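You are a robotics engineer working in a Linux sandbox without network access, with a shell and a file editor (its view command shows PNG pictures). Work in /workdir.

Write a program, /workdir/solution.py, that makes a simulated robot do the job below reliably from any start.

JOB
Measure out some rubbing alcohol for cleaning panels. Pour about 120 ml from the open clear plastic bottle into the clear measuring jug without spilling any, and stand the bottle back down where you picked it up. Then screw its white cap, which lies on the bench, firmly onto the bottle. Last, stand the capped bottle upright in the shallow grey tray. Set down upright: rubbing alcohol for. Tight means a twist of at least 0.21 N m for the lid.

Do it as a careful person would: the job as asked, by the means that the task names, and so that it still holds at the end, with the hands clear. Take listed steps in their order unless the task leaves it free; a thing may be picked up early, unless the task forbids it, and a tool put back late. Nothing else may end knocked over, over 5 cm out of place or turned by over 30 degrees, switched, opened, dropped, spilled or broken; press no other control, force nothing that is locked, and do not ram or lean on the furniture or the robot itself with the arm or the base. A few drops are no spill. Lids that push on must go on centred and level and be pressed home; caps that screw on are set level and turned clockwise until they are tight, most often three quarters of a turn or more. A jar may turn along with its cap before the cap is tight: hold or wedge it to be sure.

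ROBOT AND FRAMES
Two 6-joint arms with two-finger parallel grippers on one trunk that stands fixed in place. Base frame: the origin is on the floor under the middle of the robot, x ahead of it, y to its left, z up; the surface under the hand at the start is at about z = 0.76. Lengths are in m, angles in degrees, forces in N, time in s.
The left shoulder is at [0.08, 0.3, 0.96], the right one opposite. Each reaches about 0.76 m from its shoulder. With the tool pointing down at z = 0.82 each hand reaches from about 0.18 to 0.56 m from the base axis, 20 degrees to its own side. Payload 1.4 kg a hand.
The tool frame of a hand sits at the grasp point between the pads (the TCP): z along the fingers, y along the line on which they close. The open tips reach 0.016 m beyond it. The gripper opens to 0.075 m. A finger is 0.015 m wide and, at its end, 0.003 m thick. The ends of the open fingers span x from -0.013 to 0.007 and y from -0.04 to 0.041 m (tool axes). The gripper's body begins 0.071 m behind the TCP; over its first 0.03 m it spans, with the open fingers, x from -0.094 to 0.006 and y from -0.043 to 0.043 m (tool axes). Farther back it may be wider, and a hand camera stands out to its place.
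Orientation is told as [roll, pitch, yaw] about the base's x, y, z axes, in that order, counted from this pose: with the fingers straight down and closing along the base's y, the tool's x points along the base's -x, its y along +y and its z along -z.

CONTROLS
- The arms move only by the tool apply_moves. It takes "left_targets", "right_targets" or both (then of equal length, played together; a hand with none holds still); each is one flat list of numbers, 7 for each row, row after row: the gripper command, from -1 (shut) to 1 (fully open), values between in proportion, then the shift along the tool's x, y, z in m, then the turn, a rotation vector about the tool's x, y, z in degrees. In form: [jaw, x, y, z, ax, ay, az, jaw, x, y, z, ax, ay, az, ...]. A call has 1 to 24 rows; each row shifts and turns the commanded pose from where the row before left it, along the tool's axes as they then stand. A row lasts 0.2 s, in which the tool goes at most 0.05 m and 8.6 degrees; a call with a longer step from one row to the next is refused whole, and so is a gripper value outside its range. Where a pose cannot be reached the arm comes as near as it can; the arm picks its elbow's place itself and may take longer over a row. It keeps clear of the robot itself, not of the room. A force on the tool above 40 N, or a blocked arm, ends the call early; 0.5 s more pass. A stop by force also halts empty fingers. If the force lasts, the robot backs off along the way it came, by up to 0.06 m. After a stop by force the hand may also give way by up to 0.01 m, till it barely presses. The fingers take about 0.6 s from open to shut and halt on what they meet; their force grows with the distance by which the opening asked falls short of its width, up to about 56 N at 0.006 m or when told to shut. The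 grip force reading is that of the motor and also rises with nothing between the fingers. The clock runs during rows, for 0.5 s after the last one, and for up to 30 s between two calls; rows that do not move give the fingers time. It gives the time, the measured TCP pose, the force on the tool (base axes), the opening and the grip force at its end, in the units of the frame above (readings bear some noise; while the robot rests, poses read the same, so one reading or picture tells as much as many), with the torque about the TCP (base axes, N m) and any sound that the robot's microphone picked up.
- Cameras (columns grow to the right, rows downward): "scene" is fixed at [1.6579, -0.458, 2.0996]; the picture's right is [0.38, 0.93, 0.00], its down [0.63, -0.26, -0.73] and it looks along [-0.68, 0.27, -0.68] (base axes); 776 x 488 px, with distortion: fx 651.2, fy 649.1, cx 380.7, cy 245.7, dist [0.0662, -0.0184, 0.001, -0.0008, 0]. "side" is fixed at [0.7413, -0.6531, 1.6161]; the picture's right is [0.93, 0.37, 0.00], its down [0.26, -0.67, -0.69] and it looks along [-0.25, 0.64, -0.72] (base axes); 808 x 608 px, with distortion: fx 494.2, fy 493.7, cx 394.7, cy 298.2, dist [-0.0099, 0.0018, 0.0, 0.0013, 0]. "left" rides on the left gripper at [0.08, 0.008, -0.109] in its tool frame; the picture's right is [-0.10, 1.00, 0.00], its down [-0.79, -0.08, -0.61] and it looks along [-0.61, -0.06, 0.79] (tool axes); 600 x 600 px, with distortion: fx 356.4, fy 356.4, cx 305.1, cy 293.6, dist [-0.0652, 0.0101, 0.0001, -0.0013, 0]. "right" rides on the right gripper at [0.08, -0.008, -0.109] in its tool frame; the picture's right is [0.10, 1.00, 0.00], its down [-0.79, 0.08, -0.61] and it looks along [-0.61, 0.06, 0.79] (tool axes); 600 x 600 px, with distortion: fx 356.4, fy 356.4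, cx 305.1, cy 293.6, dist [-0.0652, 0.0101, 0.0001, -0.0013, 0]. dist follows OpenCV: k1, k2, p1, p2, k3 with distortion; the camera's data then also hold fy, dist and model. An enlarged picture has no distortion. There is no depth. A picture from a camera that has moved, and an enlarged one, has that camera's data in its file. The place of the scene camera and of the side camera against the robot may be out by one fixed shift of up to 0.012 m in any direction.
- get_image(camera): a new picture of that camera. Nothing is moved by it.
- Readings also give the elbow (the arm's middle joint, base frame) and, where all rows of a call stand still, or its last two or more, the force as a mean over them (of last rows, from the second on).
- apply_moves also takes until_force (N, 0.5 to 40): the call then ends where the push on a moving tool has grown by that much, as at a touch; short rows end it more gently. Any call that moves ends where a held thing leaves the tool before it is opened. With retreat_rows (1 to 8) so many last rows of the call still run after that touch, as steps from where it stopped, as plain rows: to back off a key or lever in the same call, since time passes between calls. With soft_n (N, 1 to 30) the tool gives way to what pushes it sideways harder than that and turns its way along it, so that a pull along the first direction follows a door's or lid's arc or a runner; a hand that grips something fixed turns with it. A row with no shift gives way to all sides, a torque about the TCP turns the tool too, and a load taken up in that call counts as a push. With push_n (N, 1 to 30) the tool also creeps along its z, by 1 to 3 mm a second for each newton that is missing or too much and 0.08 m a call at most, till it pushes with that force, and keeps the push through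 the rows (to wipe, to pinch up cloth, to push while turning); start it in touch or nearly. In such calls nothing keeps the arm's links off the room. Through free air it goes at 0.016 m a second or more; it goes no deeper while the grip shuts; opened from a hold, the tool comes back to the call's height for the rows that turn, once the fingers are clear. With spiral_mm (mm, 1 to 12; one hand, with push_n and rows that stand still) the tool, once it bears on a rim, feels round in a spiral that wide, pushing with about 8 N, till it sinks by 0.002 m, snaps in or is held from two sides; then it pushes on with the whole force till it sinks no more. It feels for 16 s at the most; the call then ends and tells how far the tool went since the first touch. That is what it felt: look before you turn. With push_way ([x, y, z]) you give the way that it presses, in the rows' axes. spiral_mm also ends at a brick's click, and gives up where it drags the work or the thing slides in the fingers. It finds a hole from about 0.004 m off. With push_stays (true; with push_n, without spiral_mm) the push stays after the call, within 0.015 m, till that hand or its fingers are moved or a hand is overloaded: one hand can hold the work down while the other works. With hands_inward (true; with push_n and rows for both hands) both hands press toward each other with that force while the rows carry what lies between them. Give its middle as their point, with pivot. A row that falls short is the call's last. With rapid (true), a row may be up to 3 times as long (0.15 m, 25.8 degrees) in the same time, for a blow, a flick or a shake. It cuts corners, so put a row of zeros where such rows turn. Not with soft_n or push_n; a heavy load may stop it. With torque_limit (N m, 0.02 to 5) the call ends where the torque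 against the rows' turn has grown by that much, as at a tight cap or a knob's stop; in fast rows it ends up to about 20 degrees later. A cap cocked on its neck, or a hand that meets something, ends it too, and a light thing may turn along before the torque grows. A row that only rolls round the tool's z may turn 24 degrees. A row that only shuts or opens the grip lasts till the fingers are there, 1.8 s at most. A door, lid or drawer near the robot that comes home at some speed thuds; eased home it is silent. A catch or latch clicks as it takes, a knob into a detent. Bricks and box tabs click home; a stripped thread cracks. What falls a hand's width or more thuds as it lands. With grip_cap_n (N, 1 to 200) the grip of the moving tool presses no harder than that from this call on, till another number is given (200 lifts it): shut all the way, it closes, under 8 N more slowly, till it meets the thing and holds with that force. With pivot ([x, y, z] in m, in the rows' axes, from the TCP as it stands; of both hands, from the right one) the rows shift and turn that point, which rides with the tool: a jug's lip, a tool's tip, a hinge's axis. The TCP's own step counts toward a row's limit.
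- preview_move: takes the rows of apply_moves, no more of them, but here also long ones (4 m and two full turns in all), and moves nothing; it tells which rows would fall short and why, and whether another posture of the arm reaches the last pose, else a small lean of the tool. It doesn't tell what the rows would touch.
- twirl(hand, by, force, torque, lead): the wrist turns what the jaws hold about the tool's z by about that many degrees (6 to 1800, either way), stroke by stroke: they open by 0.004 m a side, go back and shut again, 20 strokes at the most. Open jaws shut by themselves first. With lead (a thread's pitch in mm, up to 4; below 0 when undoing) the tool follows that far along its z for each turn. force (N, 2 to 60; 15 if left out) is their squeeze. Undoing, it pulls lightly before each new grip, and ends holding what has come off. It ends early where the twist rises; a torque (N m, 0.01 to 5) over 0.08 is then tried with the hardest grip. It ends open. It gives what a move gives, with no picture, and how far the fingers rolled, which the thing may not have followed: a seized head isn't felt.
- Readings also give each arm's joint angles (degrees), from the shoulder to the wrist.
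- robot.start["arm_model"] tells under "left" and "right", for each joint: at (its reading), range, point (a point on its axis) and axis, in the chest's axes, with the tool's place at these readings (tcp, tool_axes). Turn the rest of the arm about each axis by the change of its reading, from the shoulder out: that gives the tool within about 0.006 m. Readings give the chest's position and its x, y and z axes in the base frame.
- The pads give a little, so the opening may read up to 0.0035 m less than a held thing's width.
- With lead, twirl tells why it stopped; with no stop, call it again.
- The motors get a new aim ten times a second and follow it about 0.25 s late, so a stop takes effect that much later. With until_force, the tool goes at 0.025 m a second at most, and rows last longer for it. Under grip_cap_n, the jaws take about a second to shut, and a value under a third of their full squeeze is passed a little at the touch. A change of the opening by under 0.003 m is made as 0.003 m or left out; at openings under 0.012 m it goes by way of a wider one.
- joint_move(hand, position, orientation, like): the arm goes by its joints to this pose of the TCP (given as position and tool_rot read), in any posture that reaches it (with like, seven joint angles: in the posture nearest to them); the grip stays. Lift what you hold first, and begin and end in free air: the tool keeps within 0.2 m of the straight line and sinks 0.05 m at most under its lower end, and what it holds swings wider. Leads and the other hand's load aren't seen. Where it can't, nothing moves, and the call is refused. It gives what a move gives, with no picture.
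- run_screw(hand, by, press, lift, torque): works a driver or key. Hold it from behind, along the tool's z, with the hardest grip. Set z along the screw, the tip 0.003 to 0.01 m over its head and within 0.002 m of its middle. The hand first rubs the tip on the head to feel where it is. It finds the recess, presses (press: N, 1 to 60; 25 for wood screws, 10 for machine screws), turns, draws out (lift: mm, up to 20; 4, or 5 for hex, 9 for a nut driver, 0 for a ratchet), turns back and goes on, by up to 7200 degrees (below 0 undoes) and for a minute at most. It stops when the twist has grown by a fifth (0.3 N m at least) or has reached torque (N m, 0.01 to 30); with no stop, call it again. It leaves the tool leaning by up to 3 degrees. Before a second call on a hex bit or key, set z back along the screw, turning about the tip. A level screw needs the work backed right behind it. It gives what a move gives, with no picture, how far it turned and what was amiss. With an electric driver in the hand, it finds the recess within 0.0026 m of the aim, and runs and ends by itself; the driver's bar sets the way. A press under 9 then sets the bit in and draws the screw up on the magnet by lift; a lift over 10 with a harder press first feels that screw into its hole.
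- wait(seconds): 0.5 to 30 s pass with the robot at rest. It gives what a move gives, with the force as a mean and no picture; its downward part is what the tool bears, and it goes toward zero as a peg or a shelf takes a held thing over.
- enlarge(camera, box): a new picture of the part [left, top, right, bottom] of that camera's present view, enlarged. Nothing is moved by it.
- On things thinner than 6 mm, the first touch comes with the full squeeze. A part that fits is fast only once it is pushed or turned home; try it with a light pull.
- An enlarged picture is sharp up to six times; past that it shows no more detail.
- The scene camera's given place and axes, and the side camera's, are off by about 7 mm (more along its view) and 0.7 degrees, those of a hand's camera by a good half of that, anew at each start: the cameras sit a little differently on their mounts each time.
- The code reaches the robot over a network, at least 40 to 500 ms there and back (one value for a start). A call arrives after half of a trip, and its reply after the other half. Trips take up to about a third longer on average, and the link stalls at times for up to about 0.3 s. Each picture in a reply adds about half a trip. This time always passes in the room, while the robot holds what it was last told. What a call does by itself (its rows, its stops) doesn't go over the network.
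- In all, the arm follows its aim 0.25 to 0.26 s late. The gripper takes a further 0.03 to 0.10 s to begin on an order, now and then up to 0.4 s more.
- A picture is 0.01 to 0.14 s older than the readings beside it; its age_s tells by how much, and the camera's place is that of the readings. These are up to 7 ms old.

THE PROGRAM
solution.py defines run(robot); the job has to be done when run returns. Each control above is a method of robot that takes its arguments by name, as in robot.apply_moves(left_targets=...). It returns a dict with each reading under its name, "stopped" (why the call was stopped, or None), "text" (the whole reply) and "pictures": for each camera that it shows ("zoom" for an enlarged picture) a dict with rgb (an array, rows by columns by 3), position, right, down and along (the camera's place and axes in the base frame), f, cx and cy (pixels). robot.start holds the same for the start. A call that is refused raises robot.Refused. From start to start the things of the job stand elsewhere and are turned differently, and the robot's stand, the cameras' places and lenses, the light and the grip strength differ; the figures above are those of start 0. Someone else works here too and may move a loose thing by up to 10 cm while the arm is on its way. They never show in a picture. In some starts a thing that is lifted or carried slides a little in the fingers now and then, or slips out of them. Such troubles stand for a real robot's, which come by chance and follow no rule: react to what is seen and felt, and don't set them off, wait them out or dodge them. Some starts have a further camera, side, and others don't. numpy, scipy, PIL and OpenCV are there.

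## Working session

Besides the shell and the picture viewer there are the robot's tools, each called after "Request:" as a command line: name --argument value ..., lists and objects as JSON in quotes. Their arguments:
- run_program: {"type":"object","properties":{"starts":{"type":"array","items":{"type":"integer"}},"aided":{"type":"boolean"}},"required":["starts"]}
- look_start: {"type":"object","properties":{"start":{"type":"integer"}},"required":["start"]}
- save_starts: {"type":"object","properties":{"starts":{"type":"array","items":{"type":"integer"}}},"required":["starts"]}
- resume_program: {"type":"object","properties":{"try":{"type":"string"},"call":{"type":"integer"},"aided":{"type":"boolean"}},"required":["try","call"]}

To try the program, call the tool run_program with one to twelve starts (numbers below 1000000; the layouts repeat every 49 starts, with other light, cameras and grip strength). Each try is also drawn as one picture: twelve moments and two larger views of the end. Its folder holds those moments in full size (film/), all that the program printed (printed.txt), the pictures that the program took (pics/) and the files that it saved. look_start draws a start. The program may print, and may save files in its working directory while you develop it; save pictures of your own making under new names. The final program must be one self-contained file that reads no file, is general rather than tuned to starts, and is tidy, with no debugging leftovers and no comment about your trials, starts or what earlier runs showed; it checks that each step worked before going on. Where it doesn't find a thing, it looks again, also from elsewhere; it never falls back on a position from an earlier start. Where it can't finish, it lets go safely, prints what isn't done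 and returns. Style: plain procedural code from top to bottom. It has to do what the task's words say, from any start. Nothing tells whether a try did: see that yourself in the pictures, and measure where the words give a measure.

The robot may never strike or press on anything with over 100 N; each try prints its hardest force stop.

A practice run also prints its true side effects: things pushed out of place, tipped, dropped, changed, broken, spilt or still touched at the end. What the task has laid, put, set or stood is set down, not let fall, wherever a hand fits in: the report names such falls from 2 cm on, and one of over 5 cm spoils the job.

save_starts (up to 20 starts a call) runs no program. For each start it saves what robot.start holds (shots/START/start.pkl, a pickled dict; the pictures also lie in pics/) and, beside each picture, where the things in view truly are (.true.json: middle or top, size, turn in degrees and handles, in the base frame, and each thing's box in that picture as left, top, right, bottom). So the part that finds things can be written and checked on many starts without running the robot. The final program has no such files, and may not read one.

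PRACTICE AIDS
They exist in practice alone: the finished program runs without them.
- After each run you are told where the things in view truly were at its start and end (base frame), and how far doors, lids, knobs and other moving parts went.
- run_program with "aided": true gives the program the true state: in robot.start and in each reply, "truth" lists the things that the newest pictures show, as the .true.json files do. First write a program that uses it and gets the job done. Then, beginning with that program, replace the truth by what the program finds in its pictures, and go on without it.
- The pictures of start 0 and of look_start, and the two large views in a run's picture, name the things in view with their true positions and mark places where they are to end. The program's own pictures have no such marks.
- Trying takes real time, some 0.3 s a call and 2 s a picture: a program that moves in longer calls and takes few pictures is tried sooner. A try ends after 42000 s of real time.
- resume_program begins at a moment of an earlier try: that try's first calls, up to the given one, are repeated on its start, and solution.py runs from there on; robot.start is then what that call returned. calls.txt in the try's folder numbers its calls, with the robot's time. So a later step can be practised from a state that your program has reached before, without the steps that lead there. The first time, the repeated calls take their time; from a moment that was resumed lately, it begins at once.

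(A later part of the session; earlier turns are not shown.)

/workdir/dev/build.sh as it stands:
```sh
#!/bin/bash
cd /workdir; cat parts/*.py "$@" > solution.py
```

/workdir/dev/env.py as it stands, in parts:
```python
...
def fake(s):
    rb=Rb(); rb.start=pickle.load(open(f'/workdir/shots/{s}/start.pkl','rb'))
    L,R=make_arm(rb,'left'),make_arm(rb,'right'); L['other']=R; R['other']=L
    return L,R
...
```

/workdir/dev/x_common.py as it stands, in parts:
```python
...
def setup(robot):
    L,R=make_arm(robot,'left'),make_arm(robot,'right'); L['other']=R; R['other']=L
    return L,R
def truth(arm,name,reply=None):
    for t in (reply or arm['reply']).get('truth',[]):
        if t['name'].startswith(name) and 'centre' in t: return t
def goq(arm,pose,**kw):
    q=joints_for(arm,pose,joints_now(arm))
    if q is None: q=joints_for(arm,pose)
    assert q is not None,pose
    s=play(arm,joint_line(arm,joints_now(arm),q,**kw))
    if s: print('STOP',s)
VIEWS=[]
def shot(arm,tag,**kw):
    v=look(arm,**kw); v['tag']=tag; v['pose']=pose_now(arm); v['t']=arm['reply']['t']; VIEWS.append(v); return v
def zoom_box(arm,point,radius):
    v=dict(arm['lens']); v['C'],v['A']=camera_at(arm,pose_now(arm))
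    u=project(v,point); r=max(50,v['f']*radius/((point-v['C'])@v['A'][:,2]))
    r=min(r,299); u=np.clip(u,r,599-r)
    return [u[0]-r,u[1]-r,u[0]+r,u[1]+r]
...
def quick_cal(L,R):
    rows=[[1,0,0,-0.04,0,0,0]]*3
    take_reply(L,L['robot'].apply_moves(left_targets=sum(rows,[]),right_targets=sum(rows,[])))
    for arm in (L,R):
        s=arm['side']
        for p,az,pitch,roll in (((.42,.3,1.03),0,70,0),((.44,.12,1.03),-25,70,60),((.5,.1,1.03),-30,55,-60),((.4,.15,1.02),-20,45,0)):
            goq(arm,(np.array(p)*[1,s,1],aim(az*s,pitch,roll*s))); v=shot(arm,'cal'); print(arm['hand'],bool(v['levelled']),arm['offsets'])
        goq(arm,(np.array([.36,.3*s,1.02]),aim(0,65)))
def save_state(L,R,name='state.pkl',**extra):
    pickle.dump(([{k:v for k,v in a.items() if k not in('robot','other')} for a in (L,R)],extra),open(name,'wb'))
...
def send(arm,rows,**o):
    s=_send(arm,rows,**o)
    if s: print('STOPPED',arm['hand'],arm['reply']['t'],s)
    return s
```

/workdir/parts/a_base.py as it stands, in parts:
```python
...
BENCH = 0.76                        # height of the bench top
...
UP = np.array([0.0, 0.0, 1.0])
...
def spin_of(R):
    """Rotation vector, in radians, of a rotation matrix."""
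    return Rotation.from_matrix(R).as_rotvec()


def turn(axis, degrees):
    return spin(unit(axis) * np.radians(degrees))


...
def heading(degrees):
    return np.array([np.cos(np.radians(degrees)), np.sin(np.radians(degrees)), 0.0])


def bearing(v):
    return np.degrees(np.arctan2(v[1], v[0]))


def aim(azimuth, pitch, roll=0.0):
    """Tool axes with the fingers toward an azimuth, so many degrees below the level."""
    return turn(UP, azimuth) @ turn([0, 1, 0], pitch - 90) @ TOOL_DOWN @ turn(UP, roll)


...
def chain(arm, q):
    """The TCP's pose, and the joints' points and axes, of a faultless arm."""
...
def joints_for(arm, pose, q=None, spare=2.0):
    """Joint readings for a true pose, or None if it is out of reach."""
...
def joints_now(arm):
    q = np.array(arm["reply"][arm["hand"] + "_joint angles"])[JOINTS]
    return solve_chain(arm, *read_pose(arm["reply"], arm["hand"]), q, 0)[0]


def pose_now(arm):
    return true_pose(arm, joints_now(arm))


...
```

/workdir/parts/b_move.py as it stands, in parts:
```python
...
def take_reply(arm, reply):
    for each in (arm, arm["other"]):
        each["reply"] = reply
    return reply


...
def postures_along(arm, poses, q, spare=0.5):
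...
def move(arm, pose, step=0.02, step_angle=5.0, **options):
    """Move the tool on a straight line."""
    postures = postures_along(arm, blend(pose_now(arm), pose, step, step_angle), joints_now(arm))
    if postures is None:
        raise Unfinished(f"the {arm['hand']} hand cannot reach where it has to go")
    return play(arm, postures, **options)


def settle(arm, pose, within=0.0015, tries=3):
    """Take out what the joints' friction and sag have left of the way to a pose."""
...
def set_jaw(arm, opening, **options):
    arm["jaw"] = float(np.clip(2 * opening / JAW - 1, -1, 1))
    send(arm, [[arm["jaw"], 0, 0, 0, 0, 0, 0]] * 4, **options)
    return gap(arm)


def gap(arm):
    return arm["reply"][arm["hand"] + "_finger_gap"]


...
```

```bash
cd /workdir
cat > dev/x6.py <<'EOF'
def tr(arm):
    r=arm['robot'].get_image(camera='scene'); c=truth(arm,'lid',r); b=truth(arm,'rubb',r); return c,b
def st(arm,tag):
    r=arm['reply'];h=arm['hand']; b=truth(arm,'rubb'); c=truth(arm,'lid')
    print(tag,r['t'],pose_now(arm)[0],'gap',gap(arm),r[h+'_finger_force'],r[h+'_wrist_force'],r[h+'_torque'],'j6',r[h+'_joint angles'][6],'B',b and (b['centre'],b['tilt'],b['yaw']),'C',c and (c['centre'],c['tilt'],c['yaw']),r['stopped'],[ (k,r[k]) for k in r if 'sound' in k or 'hear' in k])
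def run(robot):
  L,R=setup(robot)
  try:
    b=np.array(truth(L,'rubb')['centre']); c=np.array(truth(L,'lid')['centre'])
    print(truth(L,'lid'),truth(L,'rubb'))
    quick_cal(L,R)
    az=bearing(c-[.06,.3,0]); Rg=aim(az,90,90); g=np.r_[c[:2],BENCH+.020]
    set_jaw(L,.055)
    goq(L,(g+0.20*UP-.1*heading(az),aim(az,80,90))); move(L,(g+.05*UP-.01*heading(az),Rg)); shot(L,'pre'); move(L,(g+.02*UP,Rg)); settle(L,(g+.02*UP,Rg)); move(L,(g,Rg),.005); settle(L,(g,Rg)); st(L,'in'); shot(L,'in',level=False)
    set_jaw(L,0,grip_cap_n=15); st(L,'shut'); shot(L,'held',level=False)
    move(L,(g+.03*UP,Rg)); move(L,(g+0.20*UP-.1*heading(az),aim(az,90,90))); st(L,'up')
    a2=bearing(b-[.06,.3,0]); Rc=aim(a2,90,-60); top=np.r_[b[:2],BENCH+.158]
    P=(top+.035*UP,Rc); move(L,P); settle(L,P); st(L,'over')
    for k in range(3):
        e=top+.022*UP-np.array(truth(L,'lid')['centre']); move(L,(pose_now(L)[0]+e,Rc)); st(L,'align')
    shot(L,'over',level=False); shot(L,'overz',box=zoom_box(L,top+.01*UP,.04))
    save_state(L,R)
    for k in range(12):
        send(L,[[-1,0,0,.002,0,0,0]]); st(L,'down')
    shot(L,'on',box=zoom_box(L,top+.01*UP,.04))
    for k in range(7):
        send(L,[[-1,0,0,0,0,0,8]]*3,torque_limit=.15); st(L,'turn')
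    shot(L,'turned',box=zoom_box(L,top+.01*UP,.04))
    for k in range(3):
        r=take_reply(L,robot.twirl(hand='left',by=180,torque=.3,lead=3)); print(r['text'][:900]); st(L,'twirl')
    shot(L,'twirled',box=zoom_box(L,top+.01*UP,.04))
  finally:
    pickle.dump(VIEWS,open('views.pkl','wb'))
EOF
dev/build.sh dev/x_common.py dev/x6.py
```

```text
(no output)
```

Request:
run_program --starts '[7]' --aided true

```text
start 7: the program ran to its end; ended at 163 s after 66 calls; force stops 0; side effects: alcohol bottle is still touched; picture: runs/011_start7/film.png
truly, at the start (base frame, m): rubbing alcohol bottle middle [0.43, 0.156, 0.839], turned 79.0 degrees; measuring jug middle [0.511, 0.431, 0.832], turned 2.0 degrees; tray for finished work top [0.396, -0.273, 0.764], turned 84.0 degrees; tray for finished work middle [0.396, -0.273, 0.777], turned 84.0 degrees; press plug middle [0.665, -0.25, 0.814], turned -180.0 degrees; lid middle [0.43, -0.03, 0.768], turned -90.0 degrees; press cord middle [0.738, 0.034, 0.855]
truly, at the end (base frame, m): rubbing alcohol bottle middle [0.437, 0.165, 0.84], turned -2.0 degrees; measuring jug middle [0.511, 0.431, 0.832], turned 2.0 degrees; tray for finished work top [0.396, -0.273, 0.764], turned 84.0 degrees; lid middle [0.441, 0.167, 0.917], turned -82.0 degrees; tray for finished work middle [0.396, -0.273, 0.777], turned 84.0 degrees; press cord middle [0.738, 0.034, 0.855]; press plug middle [0.665, -0.25, 0.814], turned -180.0 degrees; torn paper scrap middle [0.819, 0.054, 0.76], its own corners [[0.748, 0.078, 0.76], [0.771, 0.014, 0.76], [0.883, 0.044, 0.76], [0.878, 0.082, 0.76]], 100% lying open
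: 0.1
right_joint angles: [0.9, -8.4, 0.0, 104.1, 58.0, 91.7, -0.2]
right_elbow: [0.0409, -0.2999, 1.2211]
chest position: [0.0001, -0.0, 0.96]
chest axes: [[1.0, 0.0, 0.0], [0.0, 1.0, 0.0], [0.0, 0.0, 1.0]]
fingers rolled: 3.0
strokes: 3
stopped: the arm has no room for the strokes
twirl 119.8 [0.4291 0.155  0.913 ] gap 0.0302 12.6 [0.7, 0.7, 0.1] [-0.05, -0.03, -0.01] j6 -117.7 B ([0.434, 0.159, 0.839], 0, 4.0) C ([0.434, 0.159, 0.916], 0, -88.0) the arm has no room for the strokes []
t: 150.6
left_position: [0.4256, 0.1452, 0.9111]
left_tool_rot: [-0.4, 1.3, -146.6]
left_wrist_force: [3.1, -0.9, 2.1]
left_torque: [-0.01, 0.01, 0.0]
left_finger_gap: 0.0266
left_finger_force: 13.4
left_joint angles: [29.2, 23.8, 0.0, 91.7, 64.3, 91.4, -117.4]
left_elbow: [0.1712, 0.238, 1.2019]
right_position: [0.3583, -0.3004, 1.0216]
right_tool_rot: [-1.7, -26.3, 1.0]
right_wrist_force: [-0.2, 0.8, -0.4]
right_torque: [-0.03, -0.01, -0.01]
right_finger_gap: 0.075
right_finger_force: 0.1
right_joint angles: [0.9, -8.4, 0.0, 104.1, 58.0, 91.6, -0.2]
right_elbow: [0.0409, -0.2999, 1.2211]
chest position: [0.0001, -0.0, 0.96]
chest axes: [[1.0, 0.0, 0.0], [0.0, 1.0, 0.0], [0.0, 0.0, 1.0]]
fingers rolled: 3.0
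strokes: 3
stopped: the arm has no room for the strokes
twirl 150.6 [0.4257 0.1508 0.9126] gap 0.0266 13.4 [3.1, -0.9, 2.1] [-0.01, 0.01, 0.0] j6 -117.4 B ([0.435, 0.16, 0.839], 1, 5.0) C ([0.437, 0.16, 0.917], 1, -87.0) the arm has no room for the strokes []
t: 162.4
left_position: [0.4217, 0.147, 0.9091]
left_tool_rot: [-1.3, 1.1, -146.6]
left_wrist_force: [-3.9, 3.9, -0.4]
left_mean force: [-1.76, 0.48, 1.41]
left_torque: [-0.02, -0.04, -0.08]
left_finger_gap: 0.0142
left_finger_force: 0.3
left_joint angles: [29.3, 23.8, 0.0, 92.2, 64.7, 91.5, -117.3]
left_elbow: [0.17, 0.2381, 1.2021]
right_position: [0.3583, -0.3004, 1.0216]
right_tool_rot: [-1.7, -26.3, 1.1]
right_wrist_force: [0.5, 0.5, 0.0]
right_mean force: [0.03, 0.48, 0.08]
right_torque: [0.0, 0.02, 0.01]
right_finger_gap: 0.075
right_finger_force: 0.0
right_joint angles: [0.9, -8.4, 0.0, 104.1, 58.0, 91.7, -0.2]
right_elbow: [0.0409, -0.2999, 1.2211]
chest position: [0.0001, -0.0, 0.96]
chest axes: [[1.0, 0.0, 0.0], [0.0, 1.0, 0.0], [0.0, 0.0, 1.0]]
fingers rolled: 0.0
strokes: 0
stopped: the grip shut on nothing
twirl 162.4 [0.4218 0.1526 0.9107] gap 0.0142 0.3 [-3.9, 3.9, -0.4] [-0.02, -0.04, -0.08] j6 -117.3 B ([0.437, 0.165, 0.84], 3, -2.0) C ([0.439, 0.167, 0.917], 3, -82.0) the grip shut on nothing []
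```

```bash
cd /workdir && cut -c1-330 runs/011*/printed.txt
```

```text
{'name': 'lid', 'centre': [0.43, -0.03, 0.768], 'size': [0.032, 0.032, 0.016], 'yaw': -90.0, 'tilt': 0, 'foot_top_z': [0.76, 0.776]} {'name': 'rubbing alcohol bottle', 'centre': [0.43, 0.156, 0.839], 'size': [0.062, 0.062, 0.158], 'yaw': 79.0, 'tilt': 0, 'foot_top_z': [0.76, 0.918]}
left True [-0.1469  0.3537  0.0036  0.3712 -1.0028  1.2312]
left True [-0.2356  0.5042 -0.06   -0.0579 -0.816   1.3571]
left True [-1.0968  0.482   0.0518  0.6985 -1.2263  0.545 ]
left True [-0.2231 -0.1245  0.2697  1.2697 -0.846   1.3919]
right True [-0.0838  0.2832 -0.0231  0.1592 -1.2774  0.8901]
right True [ 0.0046  1.1154 -0.09   -0.2528 -1.593   1.0708]
right True [-1.0218  1.8839 -0.0825 -0.9899 -1.9252 -0.0804]
right True [-0.3172  1.5328  0.0333 -0.6507 -1.6394  0.5967]
in 46.2 [ 0.4313 -0.0311  0.7814] gap 0.0549 0.0 [-3.4, 3.5, 2.6] [0.06, 0.07, -0.01] j6 -85.6 B ([0.43, 0.156, 0.839], 0, 79.0) C ([0.43, -0.03, 0.768], 0, -90.0) None []
shut 49.6 [ 0.4313 -0.031   0.7816] gap 0.031 15.7 [2.0, -2.5, 3.8] [-0.01, 0.07, 0.0] j6 -85.3 B ([0.43, 0.156, 0.839], 0, 79.0) C ([0.43, -0.03, 0.768], 0, -90.0) None []
up 53.7 [0.3575 0.0363 0.9847] gap 0.031 15.9 [1.1, -0.3, -2.2] [-0.04, -0.05, -0.08] j6 -84.1 B ([0.43, 0.156, 0.839], 0, 79.0) C ([0.357, 0.037, 0.972], 1, -90.0) None []
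over 62.9 [0.4302 0.1562 0.9525] gap 0.031 16.0 [5.9, -2.0, 1.1] [-0.02, 0.05, -0.1] j6 54.1 B ([0.43, 0.156, 0.839], 0, 79.0) C ([0.428, 0.154, 0.941], 0, 80.0) None []
align 63.7 [0.4311 0.159  0.9522] gap 0.031 16.1 [-6.3, 1.0, -2.9] [0.02, -0.04, -0.02] j6 54.0 B ([0.43, 0.156, 0.839], 0, 79.0) C ([0.43, 0.157, 0.941], 0, 81.0) None []
align 64.5 [0.4315 0.1594 0.9521] gap 0.031 15.2 [-3.8, -0.2, -1.3] [0.08, -0.01, 0.03] j6 54.0 B ([0.43, 0.156, 0.839], 0, 79.0) C ([0.43, 0.158, 0.94], 0, 81.0) None []
align 65.4 [0.432  0.1576 0.9535] gap 0.031 15.8 [1.3, 0.1, 0.7] [-0.04, -0.02, 0.03] j6 53.9 B ([0.43, 0.156, 0.839], 0, 79.0) C ([0.432, 0.157, 0.942], 0, 81.0) None []
down 66.6 [0.4322 0.1575 0.9539] gap 0.031 15.7 [-2.5, 1.0, -0.6] [0.02, 0.04, 0.04] j6 53.8 B ([0.43, 0.156, 0.839], 0, 79.0) C ([0.432, 0.157, 0.943], 0, 81.0) None []
down 67.5 [0.4332 0.1571 0.9541] gap 0.031 15.7 [4.1, -1.6, 1.8] [0.02, 0.06, 0.01] j6 53.8 B ([0.43, 0.156, 0.839], 0, 79.0) C ([0.432, 0.157, 0.943], 1, 81.0) None []
down 68.3 [0.4335 0.1571 0.9516] gap 0.031 15.4 [5.0, -1.1, 3.4] [0.02, 0.03, 0.02] j6 53.8 B ([0.43, 0.156, 0.839], 0, 79.0) C ([0.433, 0.157, 0.94], 1, 81.0) None []
down 69.1 [0.4334 0.1569 0.9491] gap 0.031 15.9 [-1.4, 1.2, 1.2] [0.04, 0.03, 0.03] j6 53.8 B ([0.43, 0.156, 0.839], 0, 79.0) C ([0.433, 0.157, 0.938], 1, 81.0) None []
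down 70.0 [0.4341 0.1574 0.9481] gap 0.031 15.5 [0.2, 0.2, 1.0] [-0.01, 0.05, 0.04] j6 53.7 B ([0.43, 0.156, 0.839], 0, 79.0) C ([0.433, 0.157, 0.937], 1, 81.0) None []
down 70.8 [0.4335 0.1579 0.9457] gap 0.031 15.5 [2.3, -0.6, 1.4] [0.02, 0.05, 0.04] j6 53.7 B ([0.43, 0.156, 0.839], 0, 79.0) C ([0.432, 0.157, 0.934], 1, 80.0) None []
down 71.6 [0.4344 0.1585 0.9436] gap 0.031 16.0 [5.4, -2.1, 1.9] [0.02, 0.04, 0.07] j6 53.6 B ([0.43, 0.156, 0.839], 0, 79.0) C ([0.433, 0.157, 0.932], 1, 80.0) None []
down 72.5 [0.4327 0.1578 0.9404] gap 0.031 15.3 [2.0, -0.7, 1.7] [0.02, 0.04, 0.05] j6 53.6 B ([0.43, 0.156, 0.839], 0, 79.0) C ([0.432, 0.157, 0.929], 0, 80.0) None []
down 73.3 [0.4331 0.1577 0.9402] gap 0.031 15.4 [-0.7, 0.4, 0.7] [0.01, 0.04, -0.03] j6 53.6 B ([0.43, 0.156, 0.839], 0, 79.0) C ([0.432, 0.157, 0.929], 1, 80.0) None []
down 74.1 [0.434  0.1575 0.9375] gap 0.031 15.5 [1.4, -1.0, 1.6] [0.01, 0.05, 0.05] j6 53.6 B ([0.43, 0.156, 0.839], 0, 79.0) C ([0.433, 0.157, 0.926], 1, 80.0) None []
down 75.0 [0.4341 0.1577 0.9373] gap 0.031 15.8 [3.6, -1.1, 3.3] [0.08, 0.04, 0.04] j6 53.6 B ([0.43, 0.156, 0.839], 0, 79.0) C ([0.433, 0.157, 0.926], 1, 80.0) None []
down 75.8 [0.4342 0.1578 0.9372] gap 0.031 15.3 [6.3, -2.5, 5.1] [0.09, 0.1, 0.04] j6 53.6 B ([0.43, 0.156, 0.839], 0, 79.0) C ([0.433, 0.157, 0.926], 1, 80.0) None []
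turn 77.2 [0.4315 0.1568 0.9346] gap 0.031 15.5 [-6.6, 1.9, -2.1] [-0.06, 0.04, 0.08] j6 31.6 B ([0.43, 0.156, 0.839], 0, 79.0) C ([0.431, 0.157, 0.924], 1, 57.0) None []
turn 78.5 [0.4323 0.1571 0.933 ] gap 0.031 15.5 [-6.4, 2.7, -1.9] [-0.08, -0.03, 0.02] j6 10.1 B ([0.43, 0.156, 0.839], 0, 79.0) C ([0.431, 0.157, 0.922], 1, 33.0) None []
turn 79.7 [0.4324 0.1572 0.9332] gap 0.031 16.0 [-3.8, 0.6, -1.1] [0.0, -0.02, 0.06] j6 -11.4 B ([0.43, 0.157, 0.839], 1, 79.0) C ([0.431, 0.158, 0.921], 0, 9.0) None []
turn 81.0 [0.4327 0.1598 0.9287] gap 0.031 15.7 [3.0, -1.2, 1.3] [-0.03, -0.02, 0.08] j6 -33.3 B ([0.431, 0.161, 0.839], 0, 69.0) C ([0.432, 0.161, 0.917], 0, -15.0) None []
turn 82.3 [0.4341 0.1584 0.9288] gap 0.031 15.4 [8.0, -5.0, 3.2] [0.07, 0.05, 0.07] j6 -55.5 B ([0.433, 0.158, 0.839], 0, 48.0) C ([0.433, 0.159, 0.917], 0, -39.0) None []
turn 83.5 [0.4314 0.16   0.9285] gap 0.031 15.0 [6.8, -2.9, 3.1] [-0.05, 0.1, 0.09] j6 -78.4 B ([0.43, 0.161, 0.839], 0, 28.0) C ([0.43, 0.161, 0.916], 0, -63.0) None []
turn 84.8 [0.4337 0.158  0.9288] gap 0.031 15.2 [6.8, -3.6, 1.8] [0.01, 0.06, 0.03] j6 -102.6 B ([0.434, 0.159, 0.839], 0, 4.0) C ([0.433, 0.159, 0.917], 0, -87.0) None []
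t: 119.8
left_position: [0.429, 0.1495, 0.9115]
left_tool_rot: [0.0, 1.3, -146.0]
left_wrist_force: [0.7, 0.7, 0.1]
left_torque: [-0.05, -0.03, -0.01]
left_finger_gap: 0.0302
left_finger_force: 12.6
left_joint angles: [28.3, 23.8, 0.0, 91.7, 64.0, 91.1, -117.7]
left_elbow: [0.1709, 0.2397, 1.202]
right_position: [0.3583, -0.3004, 1.0216]
right_tool_rot: [-1.7, -26.3, 1.0]
right_wrist_force: [-0.8, 0.3, -0.4]
right_torque: [-0.03, -0.06, -0.03]
right_finger_gap: 0.075
right_finger_force: 0.1
right_joint angles: [0.9, -8.4, 0.0, 104.1, 58.0, 91.7, -0.2]
right_elbow: [0.0409, -0.2999, 1.2211]
chest position: [0.0001, -0.0, 0.96]
chest axes: [[1.0, 0.0, 0.0], [0.0, 1.0, 0.0], [0.0, 0.0, 1.0]]
fingers rolled: 3.0
strokes: 3
stopped: the arm has no room for the strokes
twirl 119.8 [0.4291 0.155  0.913 ] gap 0.0302 12.6 [0.7, 0.7, 0.1] [-0.05, -0.03, -0.01] j6 -117.7 B ([0.434, 0.159, 0.839], 0, 4.0) C ([0.434, 0.159, 0.916], 0, -88.0) the arm has no room for the strokes []
t: 150.6
left_position: [0.4256, 0.1452, 0.9111]
left_tool_rot: [-0.4, 1.3, -146.6]
left_wrist_force: [3.1, -0.9, 2.1]
left_torque: [-0.01, 0.01, 0.0]
left_finger_gap: 0.0266
left_finger_force: 13.4
left_joint angles: [29.2, 23.8, 0.0, 91.7, 64.3, 91.4, -117.4]
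left_elbow: [0.1712, 0.238, 1.2019]
right_position: [0.3583, -0.3004, 1.0216]
right_tool_rot: [-1.7, -26.3, 1.0]
right_wrist_force: [-0.2, 0.8, -0.4]
right_torque: [-0.03, -0.01, -0.01]
right_finger_gap: 0.075
right_finger_force: 0.1
right_joint angles: [0.9, -8.4, 0.0, 104.1, 58.0, 91.6, -0.2]
right_elbow: [0.0409, -0.2999, 1.2211]
chest position: [0.0001, -0.0, 0.96]
chest axes: [[1.0, 0.0, 0.0], [0.0, 1.0, 0.0], [0.0, 0.0, 1.0]]
fingers rolled: 3.0
strokes: 3
stopped: the arm has no room for the strokes
twirl 150.6 [0.4257 0.1508 0.9126] gap 0.0266 13.4 [3.1, -0.9, 2.1] [-0.01, 0.01, 0.0] j6 -117.4 B ([0.435, 0.16, 0.839], 1, 5.0) C ([0.437, 0.16, 0.917], 1, -87.0) the arm has no room for the strokes []
t: 162.4
left_position: [0.4217, 0.147, 0.9091]
left_tool_rot: [-1.3, 1.1, -146.6]
left_wrist_force: [-3.9, 3.9, -0.4]
left_mean force: [-1.76, 0.48, 1.41]
left_torque: [-0.02, -0.04, -0.08]
left_finger_gap: 0.0142
left_finger_force: 0.3
left_joint angles: [29.3, 23.8, 0.0, 92.2, 64.7, 91.5, -117.3]
left_elbow: [0.17, 0.2381, 1.2021]
right_position: [0.3583, -0.3004, 1.0216]
right_tool_rot: [-1.7, -26.3, 1.1]
right_wrist_force: [0.5, 0.5, 0.0]
right_mean force: [0.03, 0.48, 0.08]
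right_torque: [0.0, 0.02, 0.01]
right_finger_gap: 0.075
right_finger_force: 0.0
right_joint angles: [0.9, -8.4, 0.0, 104.1, 58.0, 91.7, -0.2]
right_elbow: [0.0409, -0.2999, 1.2211]
chest position: [0.0001, -0.0, 0.96]
chest axes: [[1.0, 0.0, 0.0], [0.0, 1.0, 0.0], [0.0, 0.0, 1.0]]
fingers rolled: 0.0
strokes: 0
stopped: the grip shut on nothing
twirl 162.4 [0.4218 0.1526 0.9107] gap 0.0142 0.3 [-3.9, 3.9, -0.4] [-0.02, -0.04, -0.08] j6 -117.3 B ([0.437, 0.165, 0.84], 3, -2.0) C ([0.439, 0.167, 0.917], 3, -82.0) the grip shut on nothing []
```

```bash
cd /workdir
python3 dev/vw.py 011 4 480 8:
```

```text
(no output)
```

View /workdir/v/a.png

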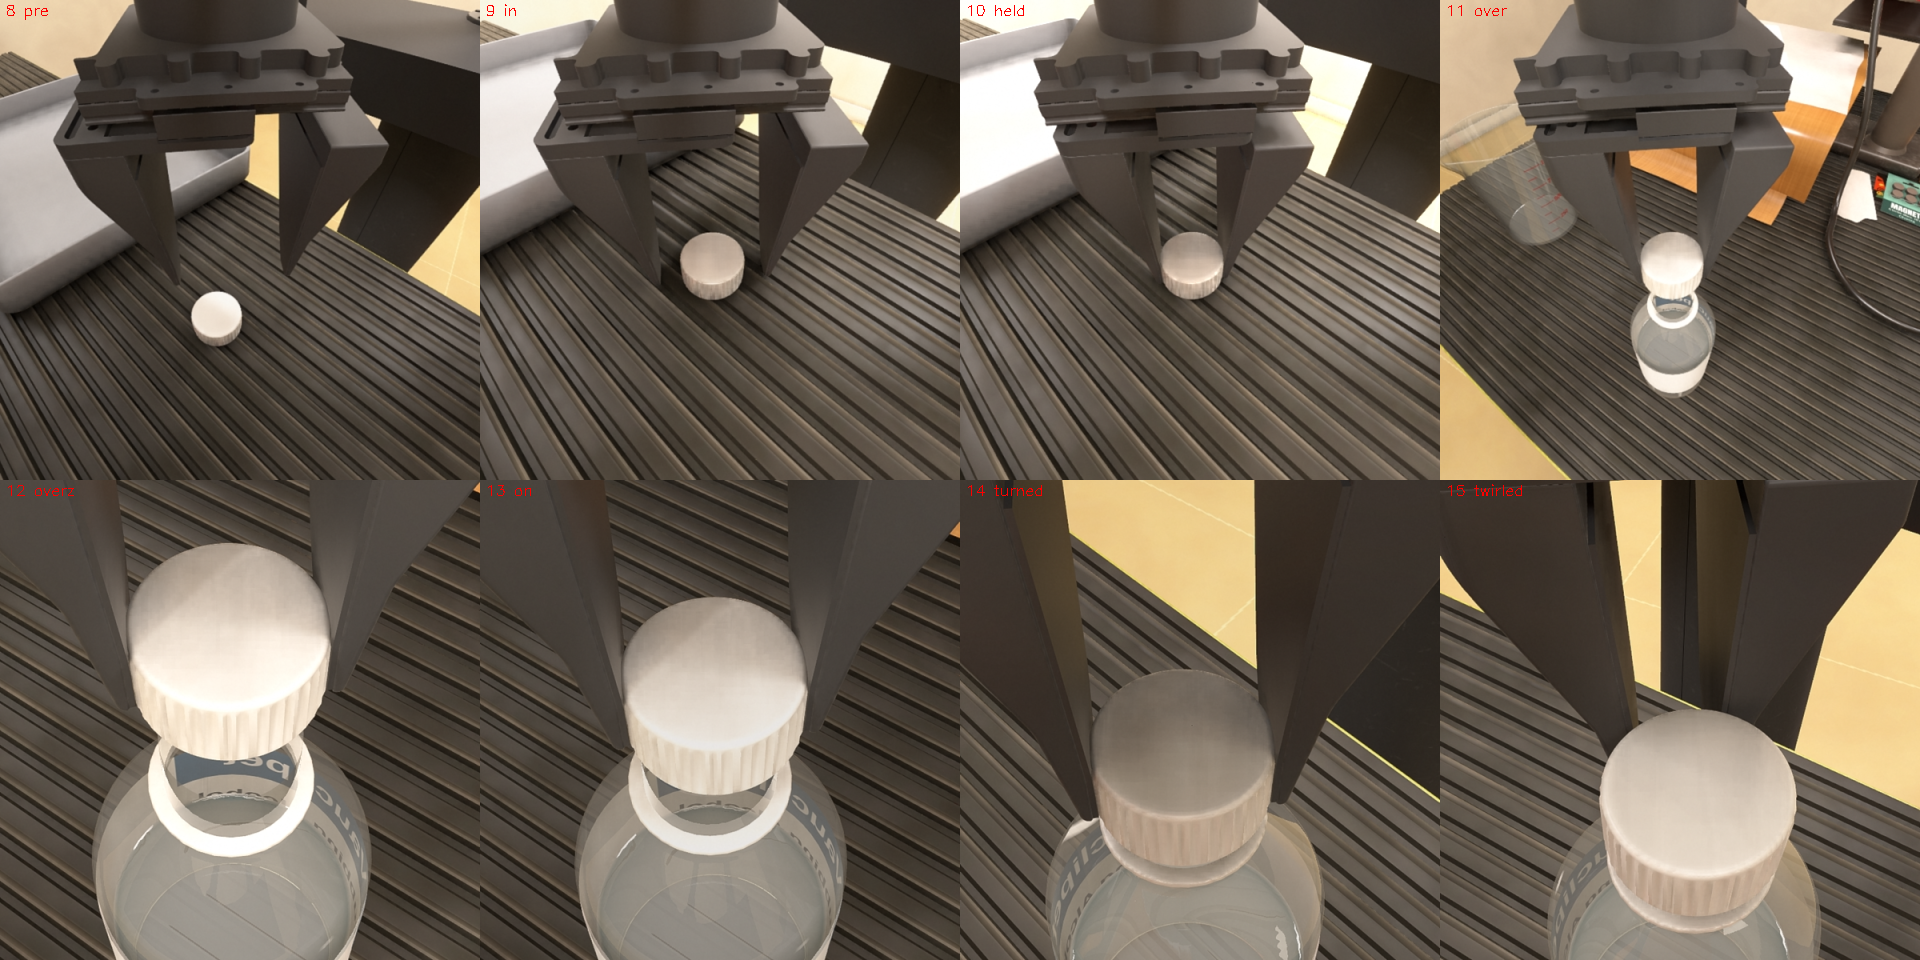

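```bash
cd /workdir && cat > dev/t_two2.py <<'EOF'
exec(open('/workdir/dev/env.py').read())
L,R=fake(0)
print(L['points'],L['axes'],L['range'],L['home'],L['tcp'])
def room(arm,q): return min((q-arm['range'][:,0]).min(),(arm['range'][:,1]-q).min())
for x,y,z in ((.36,0,.97),(.40,0,.97),(.44,0,.97),(.36,.08,.97),(.40,0,1.03),(.36,-.06,.97),(.32,.04,.97)):
    top=np.array([x,y,z])
    for lean in (0,15):
        B=turn(np.cross(UP,heading(bearing([.06,.3,0]-top))),lean)
        ok=[]
        for ph in (10,15):
            ok.append([a for a in range(-30,150,5) if joints_for(R,(top-B@UP*(.07),B@aim(a,ph)),None,8) is not None])
        out=[]
        for cp in (30,45,55):
            k=[a for a in range(-170,30,5) if joints_for(L,(top,B@aim(a,cp)),None,8) is not None]; out.append((cp,min(k),max(k)) if k else None)
        k=[a for a in range(-170,150,5) if joints_for(L,(top,B@aim(a,90)),None,5) is not None]; out.append((90,min(k),max(k),len(k)*5) if k else None)
        print(top,lean,'hold',[(min(k),max(k),len(k)*5) if k else None for k in ok],'cap',out)
EOF
python3 dev/t_two2.py
```

```text
[[0.0599 0.3    0.9191]
 [0.0799 0.2999 0.96  ]
 [0.1965 0.2995 1.1968]
 [0.4411 0.2986 1.1352]
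 [0.4809 0.2985 1.0613]
 [0.4416 0.2984 1.0259]] [[ 0.      0.     -1.    ]
 [ 0.0036  1.      0.    ]
 [ 0.0036  1.      0.    ]
 [ 0.0036  1.      0.    ]
 [ 1.     -0.0036  0.0041]
 [-0.0041  0.0071  1.    ]] [[-148.  173.]
 [ -88.  118.]
 [   2.  175.]
 [ -88.   88.]
 [   2.  178.]
 [-118.  118.]] [ 0.21 26.21 91.7  61.85 89.6  -0.19] [0.3981 0.2978 0.8947]
[0.36 0.   0.97] 0 hold [(-25, 115, 145), (-25, 115, 145)] cap [(30, -120, 25), (45, -120, 25), (55, -120, 25), (90, -160, 70, 30)]
[0.36 0.   0.97] 15 hold [(20, 120, 105), (-10, 125, 140)] cap [(30, -125, 25), (45, -135, 25), (55, -140, 25), (90, -160, 70, 235)]
[0.4  0.   0.97] 0 hold [(-30, 110, 145), (-30, 115, 150)] cap [(30, -115, 25), (45, -115, 25), (55, -115, 25), None]
[0.4  0.   0.97] 15 hold [(20, 115, 100), (-15, 120, 140)] cap [(30, -120, 25), (45, -130, 25), (55, -135, 25), (90, -155, 75, 235)]
[0.44 0.   0.97] 0 hold [(-30, 110, 145), (-30, 110, 145)] cap [(30, -110, 25), (45, -110, 25), (55, -105, 25), None]
[0.44 0.   0.97] 15 hold [(5, 115, 115), (-20, 115, 140)] cap [(30, -120, 25), (45, -125, 25), (55, -130, 25), (90, -155, 75, 225)]
[0.36 0.08 0.97] 0 hold [(-20, 125, 150), (-20, 125, 150)] cap [(30, -110, 25), (45, -115, 25), (55, -120, 25), (90, -155, 80, 220)]
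[0.36 0.08 0.97] 15 hold [(0, 125, 130), (-5, 130, 140)] cap [(30, -110, 25), (45, -125, 25), (55, -130, 25), (90, -155, 80, 240)]
[0.4  0.   1.03] 0 hold [(-30, 110, 145), (-30, 115, 150)] cap [(30, -110, 25), (45, -105, 20), (55, -100, 15), None]
[0.4  0.   1.03] 15 hold [(-10, 115, 130), (-15, 115, 135)] cap [(30, -120, 25), (45, -120, 25), (55, -125, 25), (90, -155, 75, 100)]
[ 0.36 -0.06  0.97] 0 hold [(-30, 105, 140), (-30, 110, 145)] cap [(30, -125, 25), (45, -120, 20), (55, -120, 20), None]
[ 0.36 -0.06  0.97] 15 hold [(30, 110, 85), (-15, 115, 135)] cap [(30, -130, 25), (45, -140, 25), (55, -145, 25), (90, -165, 65, 235)]
[0.32 0.04 0.97] 0 hold [(-15, 120, 140), (-20, 125, 150)] cap [(30, -120, 25), (45, -125, 25), (55, -130, 25), (90, -160, 70, 235)]
[0.32 0.04 0.97] 15 hold [(5, 130, 130), (-5, 130, 140)] cap [(30, -120, 25), (45, -130, 25), (55, -140, 25), (90, -160, 70, 235)]
```

```bash
cd /workdir && cat >> dev/x_common.py <<'EOF'
def st(arm,tag):
    r=arm['reply'];h=arm['hand']; o=arm['other']['hand']; b=truth(arm,'rubb'); c=truth(arm,'lid'); P=pose_now(arm)
    print(tag,r['t'],P[0],'az %.0f'%bearing(np.cross(P[1][:,1],UP)),'gap',gap(arm),r[h+'_finger_force'],r[h+'_wrist_force'],r[h+'_torque'],'o',r[o+'_torque'][2],'B',b and (b['centre'],b['tilt'],b['yaw']),'C',c and (c['centre'],c['tilt'],c['yaw']),b and c and ((c['yaw']-b['yaw'])%360),r['stopped'],[ (k,r[k]) for k in r if 'sound' in k or 'hear' in k])
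def rows_for(arm,poses):
    qs=postures_along(arm,poses,joints_now(arm)); rows=[]
    for a,c in zip(qs,qs[1:]):
        (p0,R0),(p1,R1)=chain(arm,a)[:2],chain(arm,c)[:2]
        rows.append([arm['jaw'],*(R0.T@(p1-p0)),*np.degrees(spin_of(R0.T@R1))])
    return rows
def orbit(arm,point,axis,deg,step=4,sink=0,**o):
    p,R=pose_now(arm); n=int(np.ceil(abs(deg)/step))
    return send(arm,rows_for(arm,[(point+turn(axis,deg*k/n)@(p-point)-sink*k/n*axis,turn(axis,deg*k/n)@R) for k in range(n+1)]),**o)
EOF
cat > dev/x7.py <<'EOF'
def run(robot):
  L,R=setup(robot)
  try:
    b=np.array(truth(L,'rubb')['centre']); c=np.array(truth(L,'lid')['centre'])
    quick_cal(L,R)
    az=bearing(b-[.06,-.3,0]); Rg=aim(az,15); g=np.r_[b[:2],BENCH+0.088]-0.003*heading(az)
    goq(R,(g-0.07*heading(az)+0.12*UP,aim(az,35))); shot(R,'pre0')
    move(R,(g-0.07*heading(az)+.01*UP,Rg)); settle(R,(g-0.07*heading(az)+.005*UP,Rg)); shot(R,'pre',level=False)
    move(R,(g,Rg),0.012); settle(R,(g,Rg)); shot(R,'in',level=False); st(R,'in')
    set_jaw(R,0,grip_cap_n=25); st(R,'shut'); shot(R,'held',level=False)
    p,Rh=pose_now(R); lip=Rh.T@(np.r_[b[:2],BENCH+.158]-p)
    move(R,(g+0.08*UP,Rg),0.012); st(R,'lift')
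    top=np.array([.40,0,.98]); Rb=turn(UP,100-az)@Rh; H=(top-Rb@lip,Rb)
    move(R,(H[0]+[0,-.18,0],turn(UP,70-az)@Rh),.015); st(R,'parked')
    az=bearing(c-[.06,.3,0]); Rg=aim(az,50); g=np.r_[c[:2],BENCH+.0205]-.005*heading(az)
    set_jaw(L,.055)
    goq(L,(g+0.20*UP-.05*heading(az),aim(az,60))); move(L,(g+.05*UP-.03*heading(az),Rg)); shot(L,'cpre'); move(L,(g+.02*UP,Rg)); settle(L,(g+.02*UP,Rg)); move(L,(g,Rg),.005); settle(L,(g,Rg)); st(L,'in'); shot(L,'cin',level=False)
    set_jaw(L,0,grip_cap_n=20); st(L,'shut'); shot(L,'cheld',level=False); shot(L,'cheldz',box=zoom_box(L,c,.03))
    p,Rc=pose_now(L); mid=Rc.T@(c-p)
    move(L,(g+.03*UP,Rg)); Rs=turn(UP,-50-az)@Rc; move(L,(top+.06*UP-.06*heading(-50),Rs)); st(L,'up')
    move(R,H,.015); settle(R,H); st(R,'there')
    P=(top+.025*UP-Rs@mid,Rs); move(L,P); settle(L,P); st(L,'over')
    shot(L,'over',level=False); shot(L,'overz',box=zoom_box(L,top,.04)); shot(R,'holder',level=False); robot.get_image(camera='scene')
    save_state(L,R,mid=mid,lip=lip)
    def want(h):
        B=truth(L,'rubb'); ax=pose_now(R)[1]@Rh.T@UP
        return np.array(B['centre'])+(.079+h)*ax-np.array(truth(L,'lid')['centre']),ax
    for h in (.018,.014,.012,.010,.008,.005,.002,-.001,-.003,-.004):
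        e,ax=want(h); move(L,(pose_now(L)[0]+e,Rs),.002); st(L,'h %.3f'%h)
        if h in (.012,.005,-.004): shot(L,'onz',box=zoom_box(L,top,.04))
    for k in range(9):
        cc=pose_now(L)[0]+pose_now(L)[1]@mid; ax=want(0)[1]
        for i in range(3):
            s=orbit(L,cc,ax,-20,3,.0004,torque_limit=.3); st(L,'turn')
            if s: break
        set_jaw(L,.044); st(L,'open')
        if s: break
        orbit(L,cc,ax,60,7); cc=np.array(truth(L,'lid')['centre']); P=(cc-Rs@mid,Rs); settle(L,P); shot(L,'re',box=zoom_box(L,top,.04)); set_jaw(L,0,grip_cap_n=30); st(L,'regrip')
    shot(L,'end',box=zoom_box(L,top,.04))
  finally:
    pickle.dump(VIEWS,open('views.pkl','wb'))
EOF
dev/build.sh dev/x_common.py dev/x7.py
```

```text
(no output)
```

Request:
run_program --starts '[0]' --aided true

```text
start 0: the program ran to its end; ended at 198 s after 122 calls; force stops 0; side effects: alcohol bottle is still touched; picture: runs/012_start0/film.png
truly, at the start (base frame, m): rubbing alcohol bottle middle [0.474, 0.085, 0.839], turned -140.0 degrees; measuring jug middle [0.569, 0.324, 0.832], turned -126.0 degrees; tray for finished work top [0.5, -0.27, 0.764], turned -90.0 degrees; tray for finished work middle [0.5, -0.27, 0.777], turned -90.0 degrees; lid middle [0.48, -0.03, 0.768], turned -90.0 degrees; press plug middle [0.715, -0.25, 0.814], turned -180.0 degrees
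truly, at the end (base frame, m): rubbing alcohol bottle middle [0.392, 0.01, 0.899], turned -94.0 degrees; measuring jug middle [0.569, 0.324, 0.832], turned -126.0 degrees; tray for finished work top [0.5, -0.27, 0.764], turned -90.0 degrees; lid middle [0.394, 0.008, 0.974], turned -27.0 degrees; tray for finished work middle [0.5, -0.27, 0.777], turned -90.0 degrees; press cord middle [0.788, 0.034, 0.855]; press plug middle [0.715, -0.25, 0.814], turned -180.0 degrees
3, 0.975], 2, 81.0) 161.0 None []
turn 164.7 [0.3909 0.0115 0.9875] az -68 gap 0.0304 26.8 [-3.0, 1.6, -4.2] [-0.11, -0.05, 0.13] o -0.02 B ([0.391, 0.007, 0.902], 2, -80.0) C ([0.391, 0.004, 0.977], 2, 62.0) 142.0 None []
turn 166.9 [0.3949 0.0122 0.9878] az -88 gap 0.0304 26.8 [0.3, -1.3, -1.1] [0.0, 0.1, 0.13] o 0.01 B ([0.392, 0.007, 0.902], 2, -80.0) C ([0.391, 0.004, 0.977], 2, 42.0) 122.0 None []
turn 169.2 [0.3992 0.0109 0.9872] az -109 gap 0.0304 26.3 [-4.5, 1.7, -4.4] [0.0, 0.05, 0.1] o 0.02 B ([0.392, 0.007, 0.902], 2, -80.0) C ([0.391, 0.004, 0.977], 2, 22.0) 102.0 None []
open 171.0 [0.3967 0.01   0.9882] az -109 gap 0.0435 0.1 [-1.9, 1.7, -1.6] [0.04, -0.09, 0.09] o 0.1 B ([0.393, 0.006, 0.901], 2, -80.0) C ([0.392, 0.004, 0.976], 2, 22.0) 102.0 None []
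regrip 177.2 [0.3897 0.0094 0.9883] az -50 gap 0.0307 26.6 [-0.1, -0.5, -0.1] [0.04, 0.03, 0.11] o 0.03 B ([0.393, 0.006, 0.901], 2, -80.0) C ([0.392, 0.004, 0.976], 2, 22.0) 102.0 None []
turn 179.8 [0.393  0.0116 0.9881] az -68 gap 0.0307 26.1 [-3.3, 0.7, 1.3] [0.04, -0.04, 0.29] o -0.15 B ([0.393, 0.006, 0.901], 2, -80.0) C ([0.392, 0.004, 0.976], 2, 3.0) 83.0 None []
turn 182.8 [0.3968 0.0116 0.9877] az -88 gap 0.0304 25.9 [-5.1, 1.2, -0.9] [-0.05, -0.03, 0.41] o -0.27 B ([0.392, 0.007, 0.901], 1, -84.0) C ([0.393, 0.006, 0.976], 1, -12.0) 72.0 None []
turn 185.0 [0.4008 0.0133 0.9872] az -108 gap 0.0304 25.2 [-4.9, 1.8, -0.2] [0.05, 0.11, 0.53] o -0.45 B ([0.392, 0.01, 0.9], 2, -94.0) C ([0.393, 0.008, 0.975], 2, -27.0) 67.0 None []
open 186.8 [0.3979 0.0104 0.9883] az -109 gap 0.0445 0.1 [0.0, 0.8, -0.7] [0.07, -0.11, 0.04] o 0.08 B ([0.393, 0.01, 0.9], 2, -94.0) C ([0.393, 0.008, 0.975], 2, -27.0) 67.0 None []
regrip 194.1 [0.3912 0.0142 0.9858] az -50 gap 0.0304 28.0 [-0.6, -0.2, -0.1] [0.03, -0.09, 0.13] o -0.07 B ([0.392, 0.01, 0.9], 2, -94.0) C ([0.393, 0.008, 0.975], 2, -27.0) 67.0 None []
STOPPED left 195.7 stopped in row 3 (left hand): the torque grew by the amount asked; the commanded pose is now the measured one
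turn 195.7 [0.3912 0.0155 0.9855] az -53 gap 0.0304 26.6 [-0.8, -0.7, -0.9] [-0.07, -0.05, -0.07] o 0.11 B ([0.392, 0.01, 0.9], 2, -94.0) C ([0.393, 0.008, 0.975], 2, -27.0) 67.0 stopped in row 3 (left hand): the torque grew by the amount asked; the commanded pose is now the measured one []
open 197.5 [0.3911 0.0154 0.9855] az -53 gap 0.0445 0.0 [-0.3, 0.8, 0.7] [-0.02, 0.0, -0.04] o 0.08 B ([0.392, 0.01, 0.9], 2, -94.0) C ([0.394, 0.008, 0.974], 2, -27.0) 67.0 None []
```

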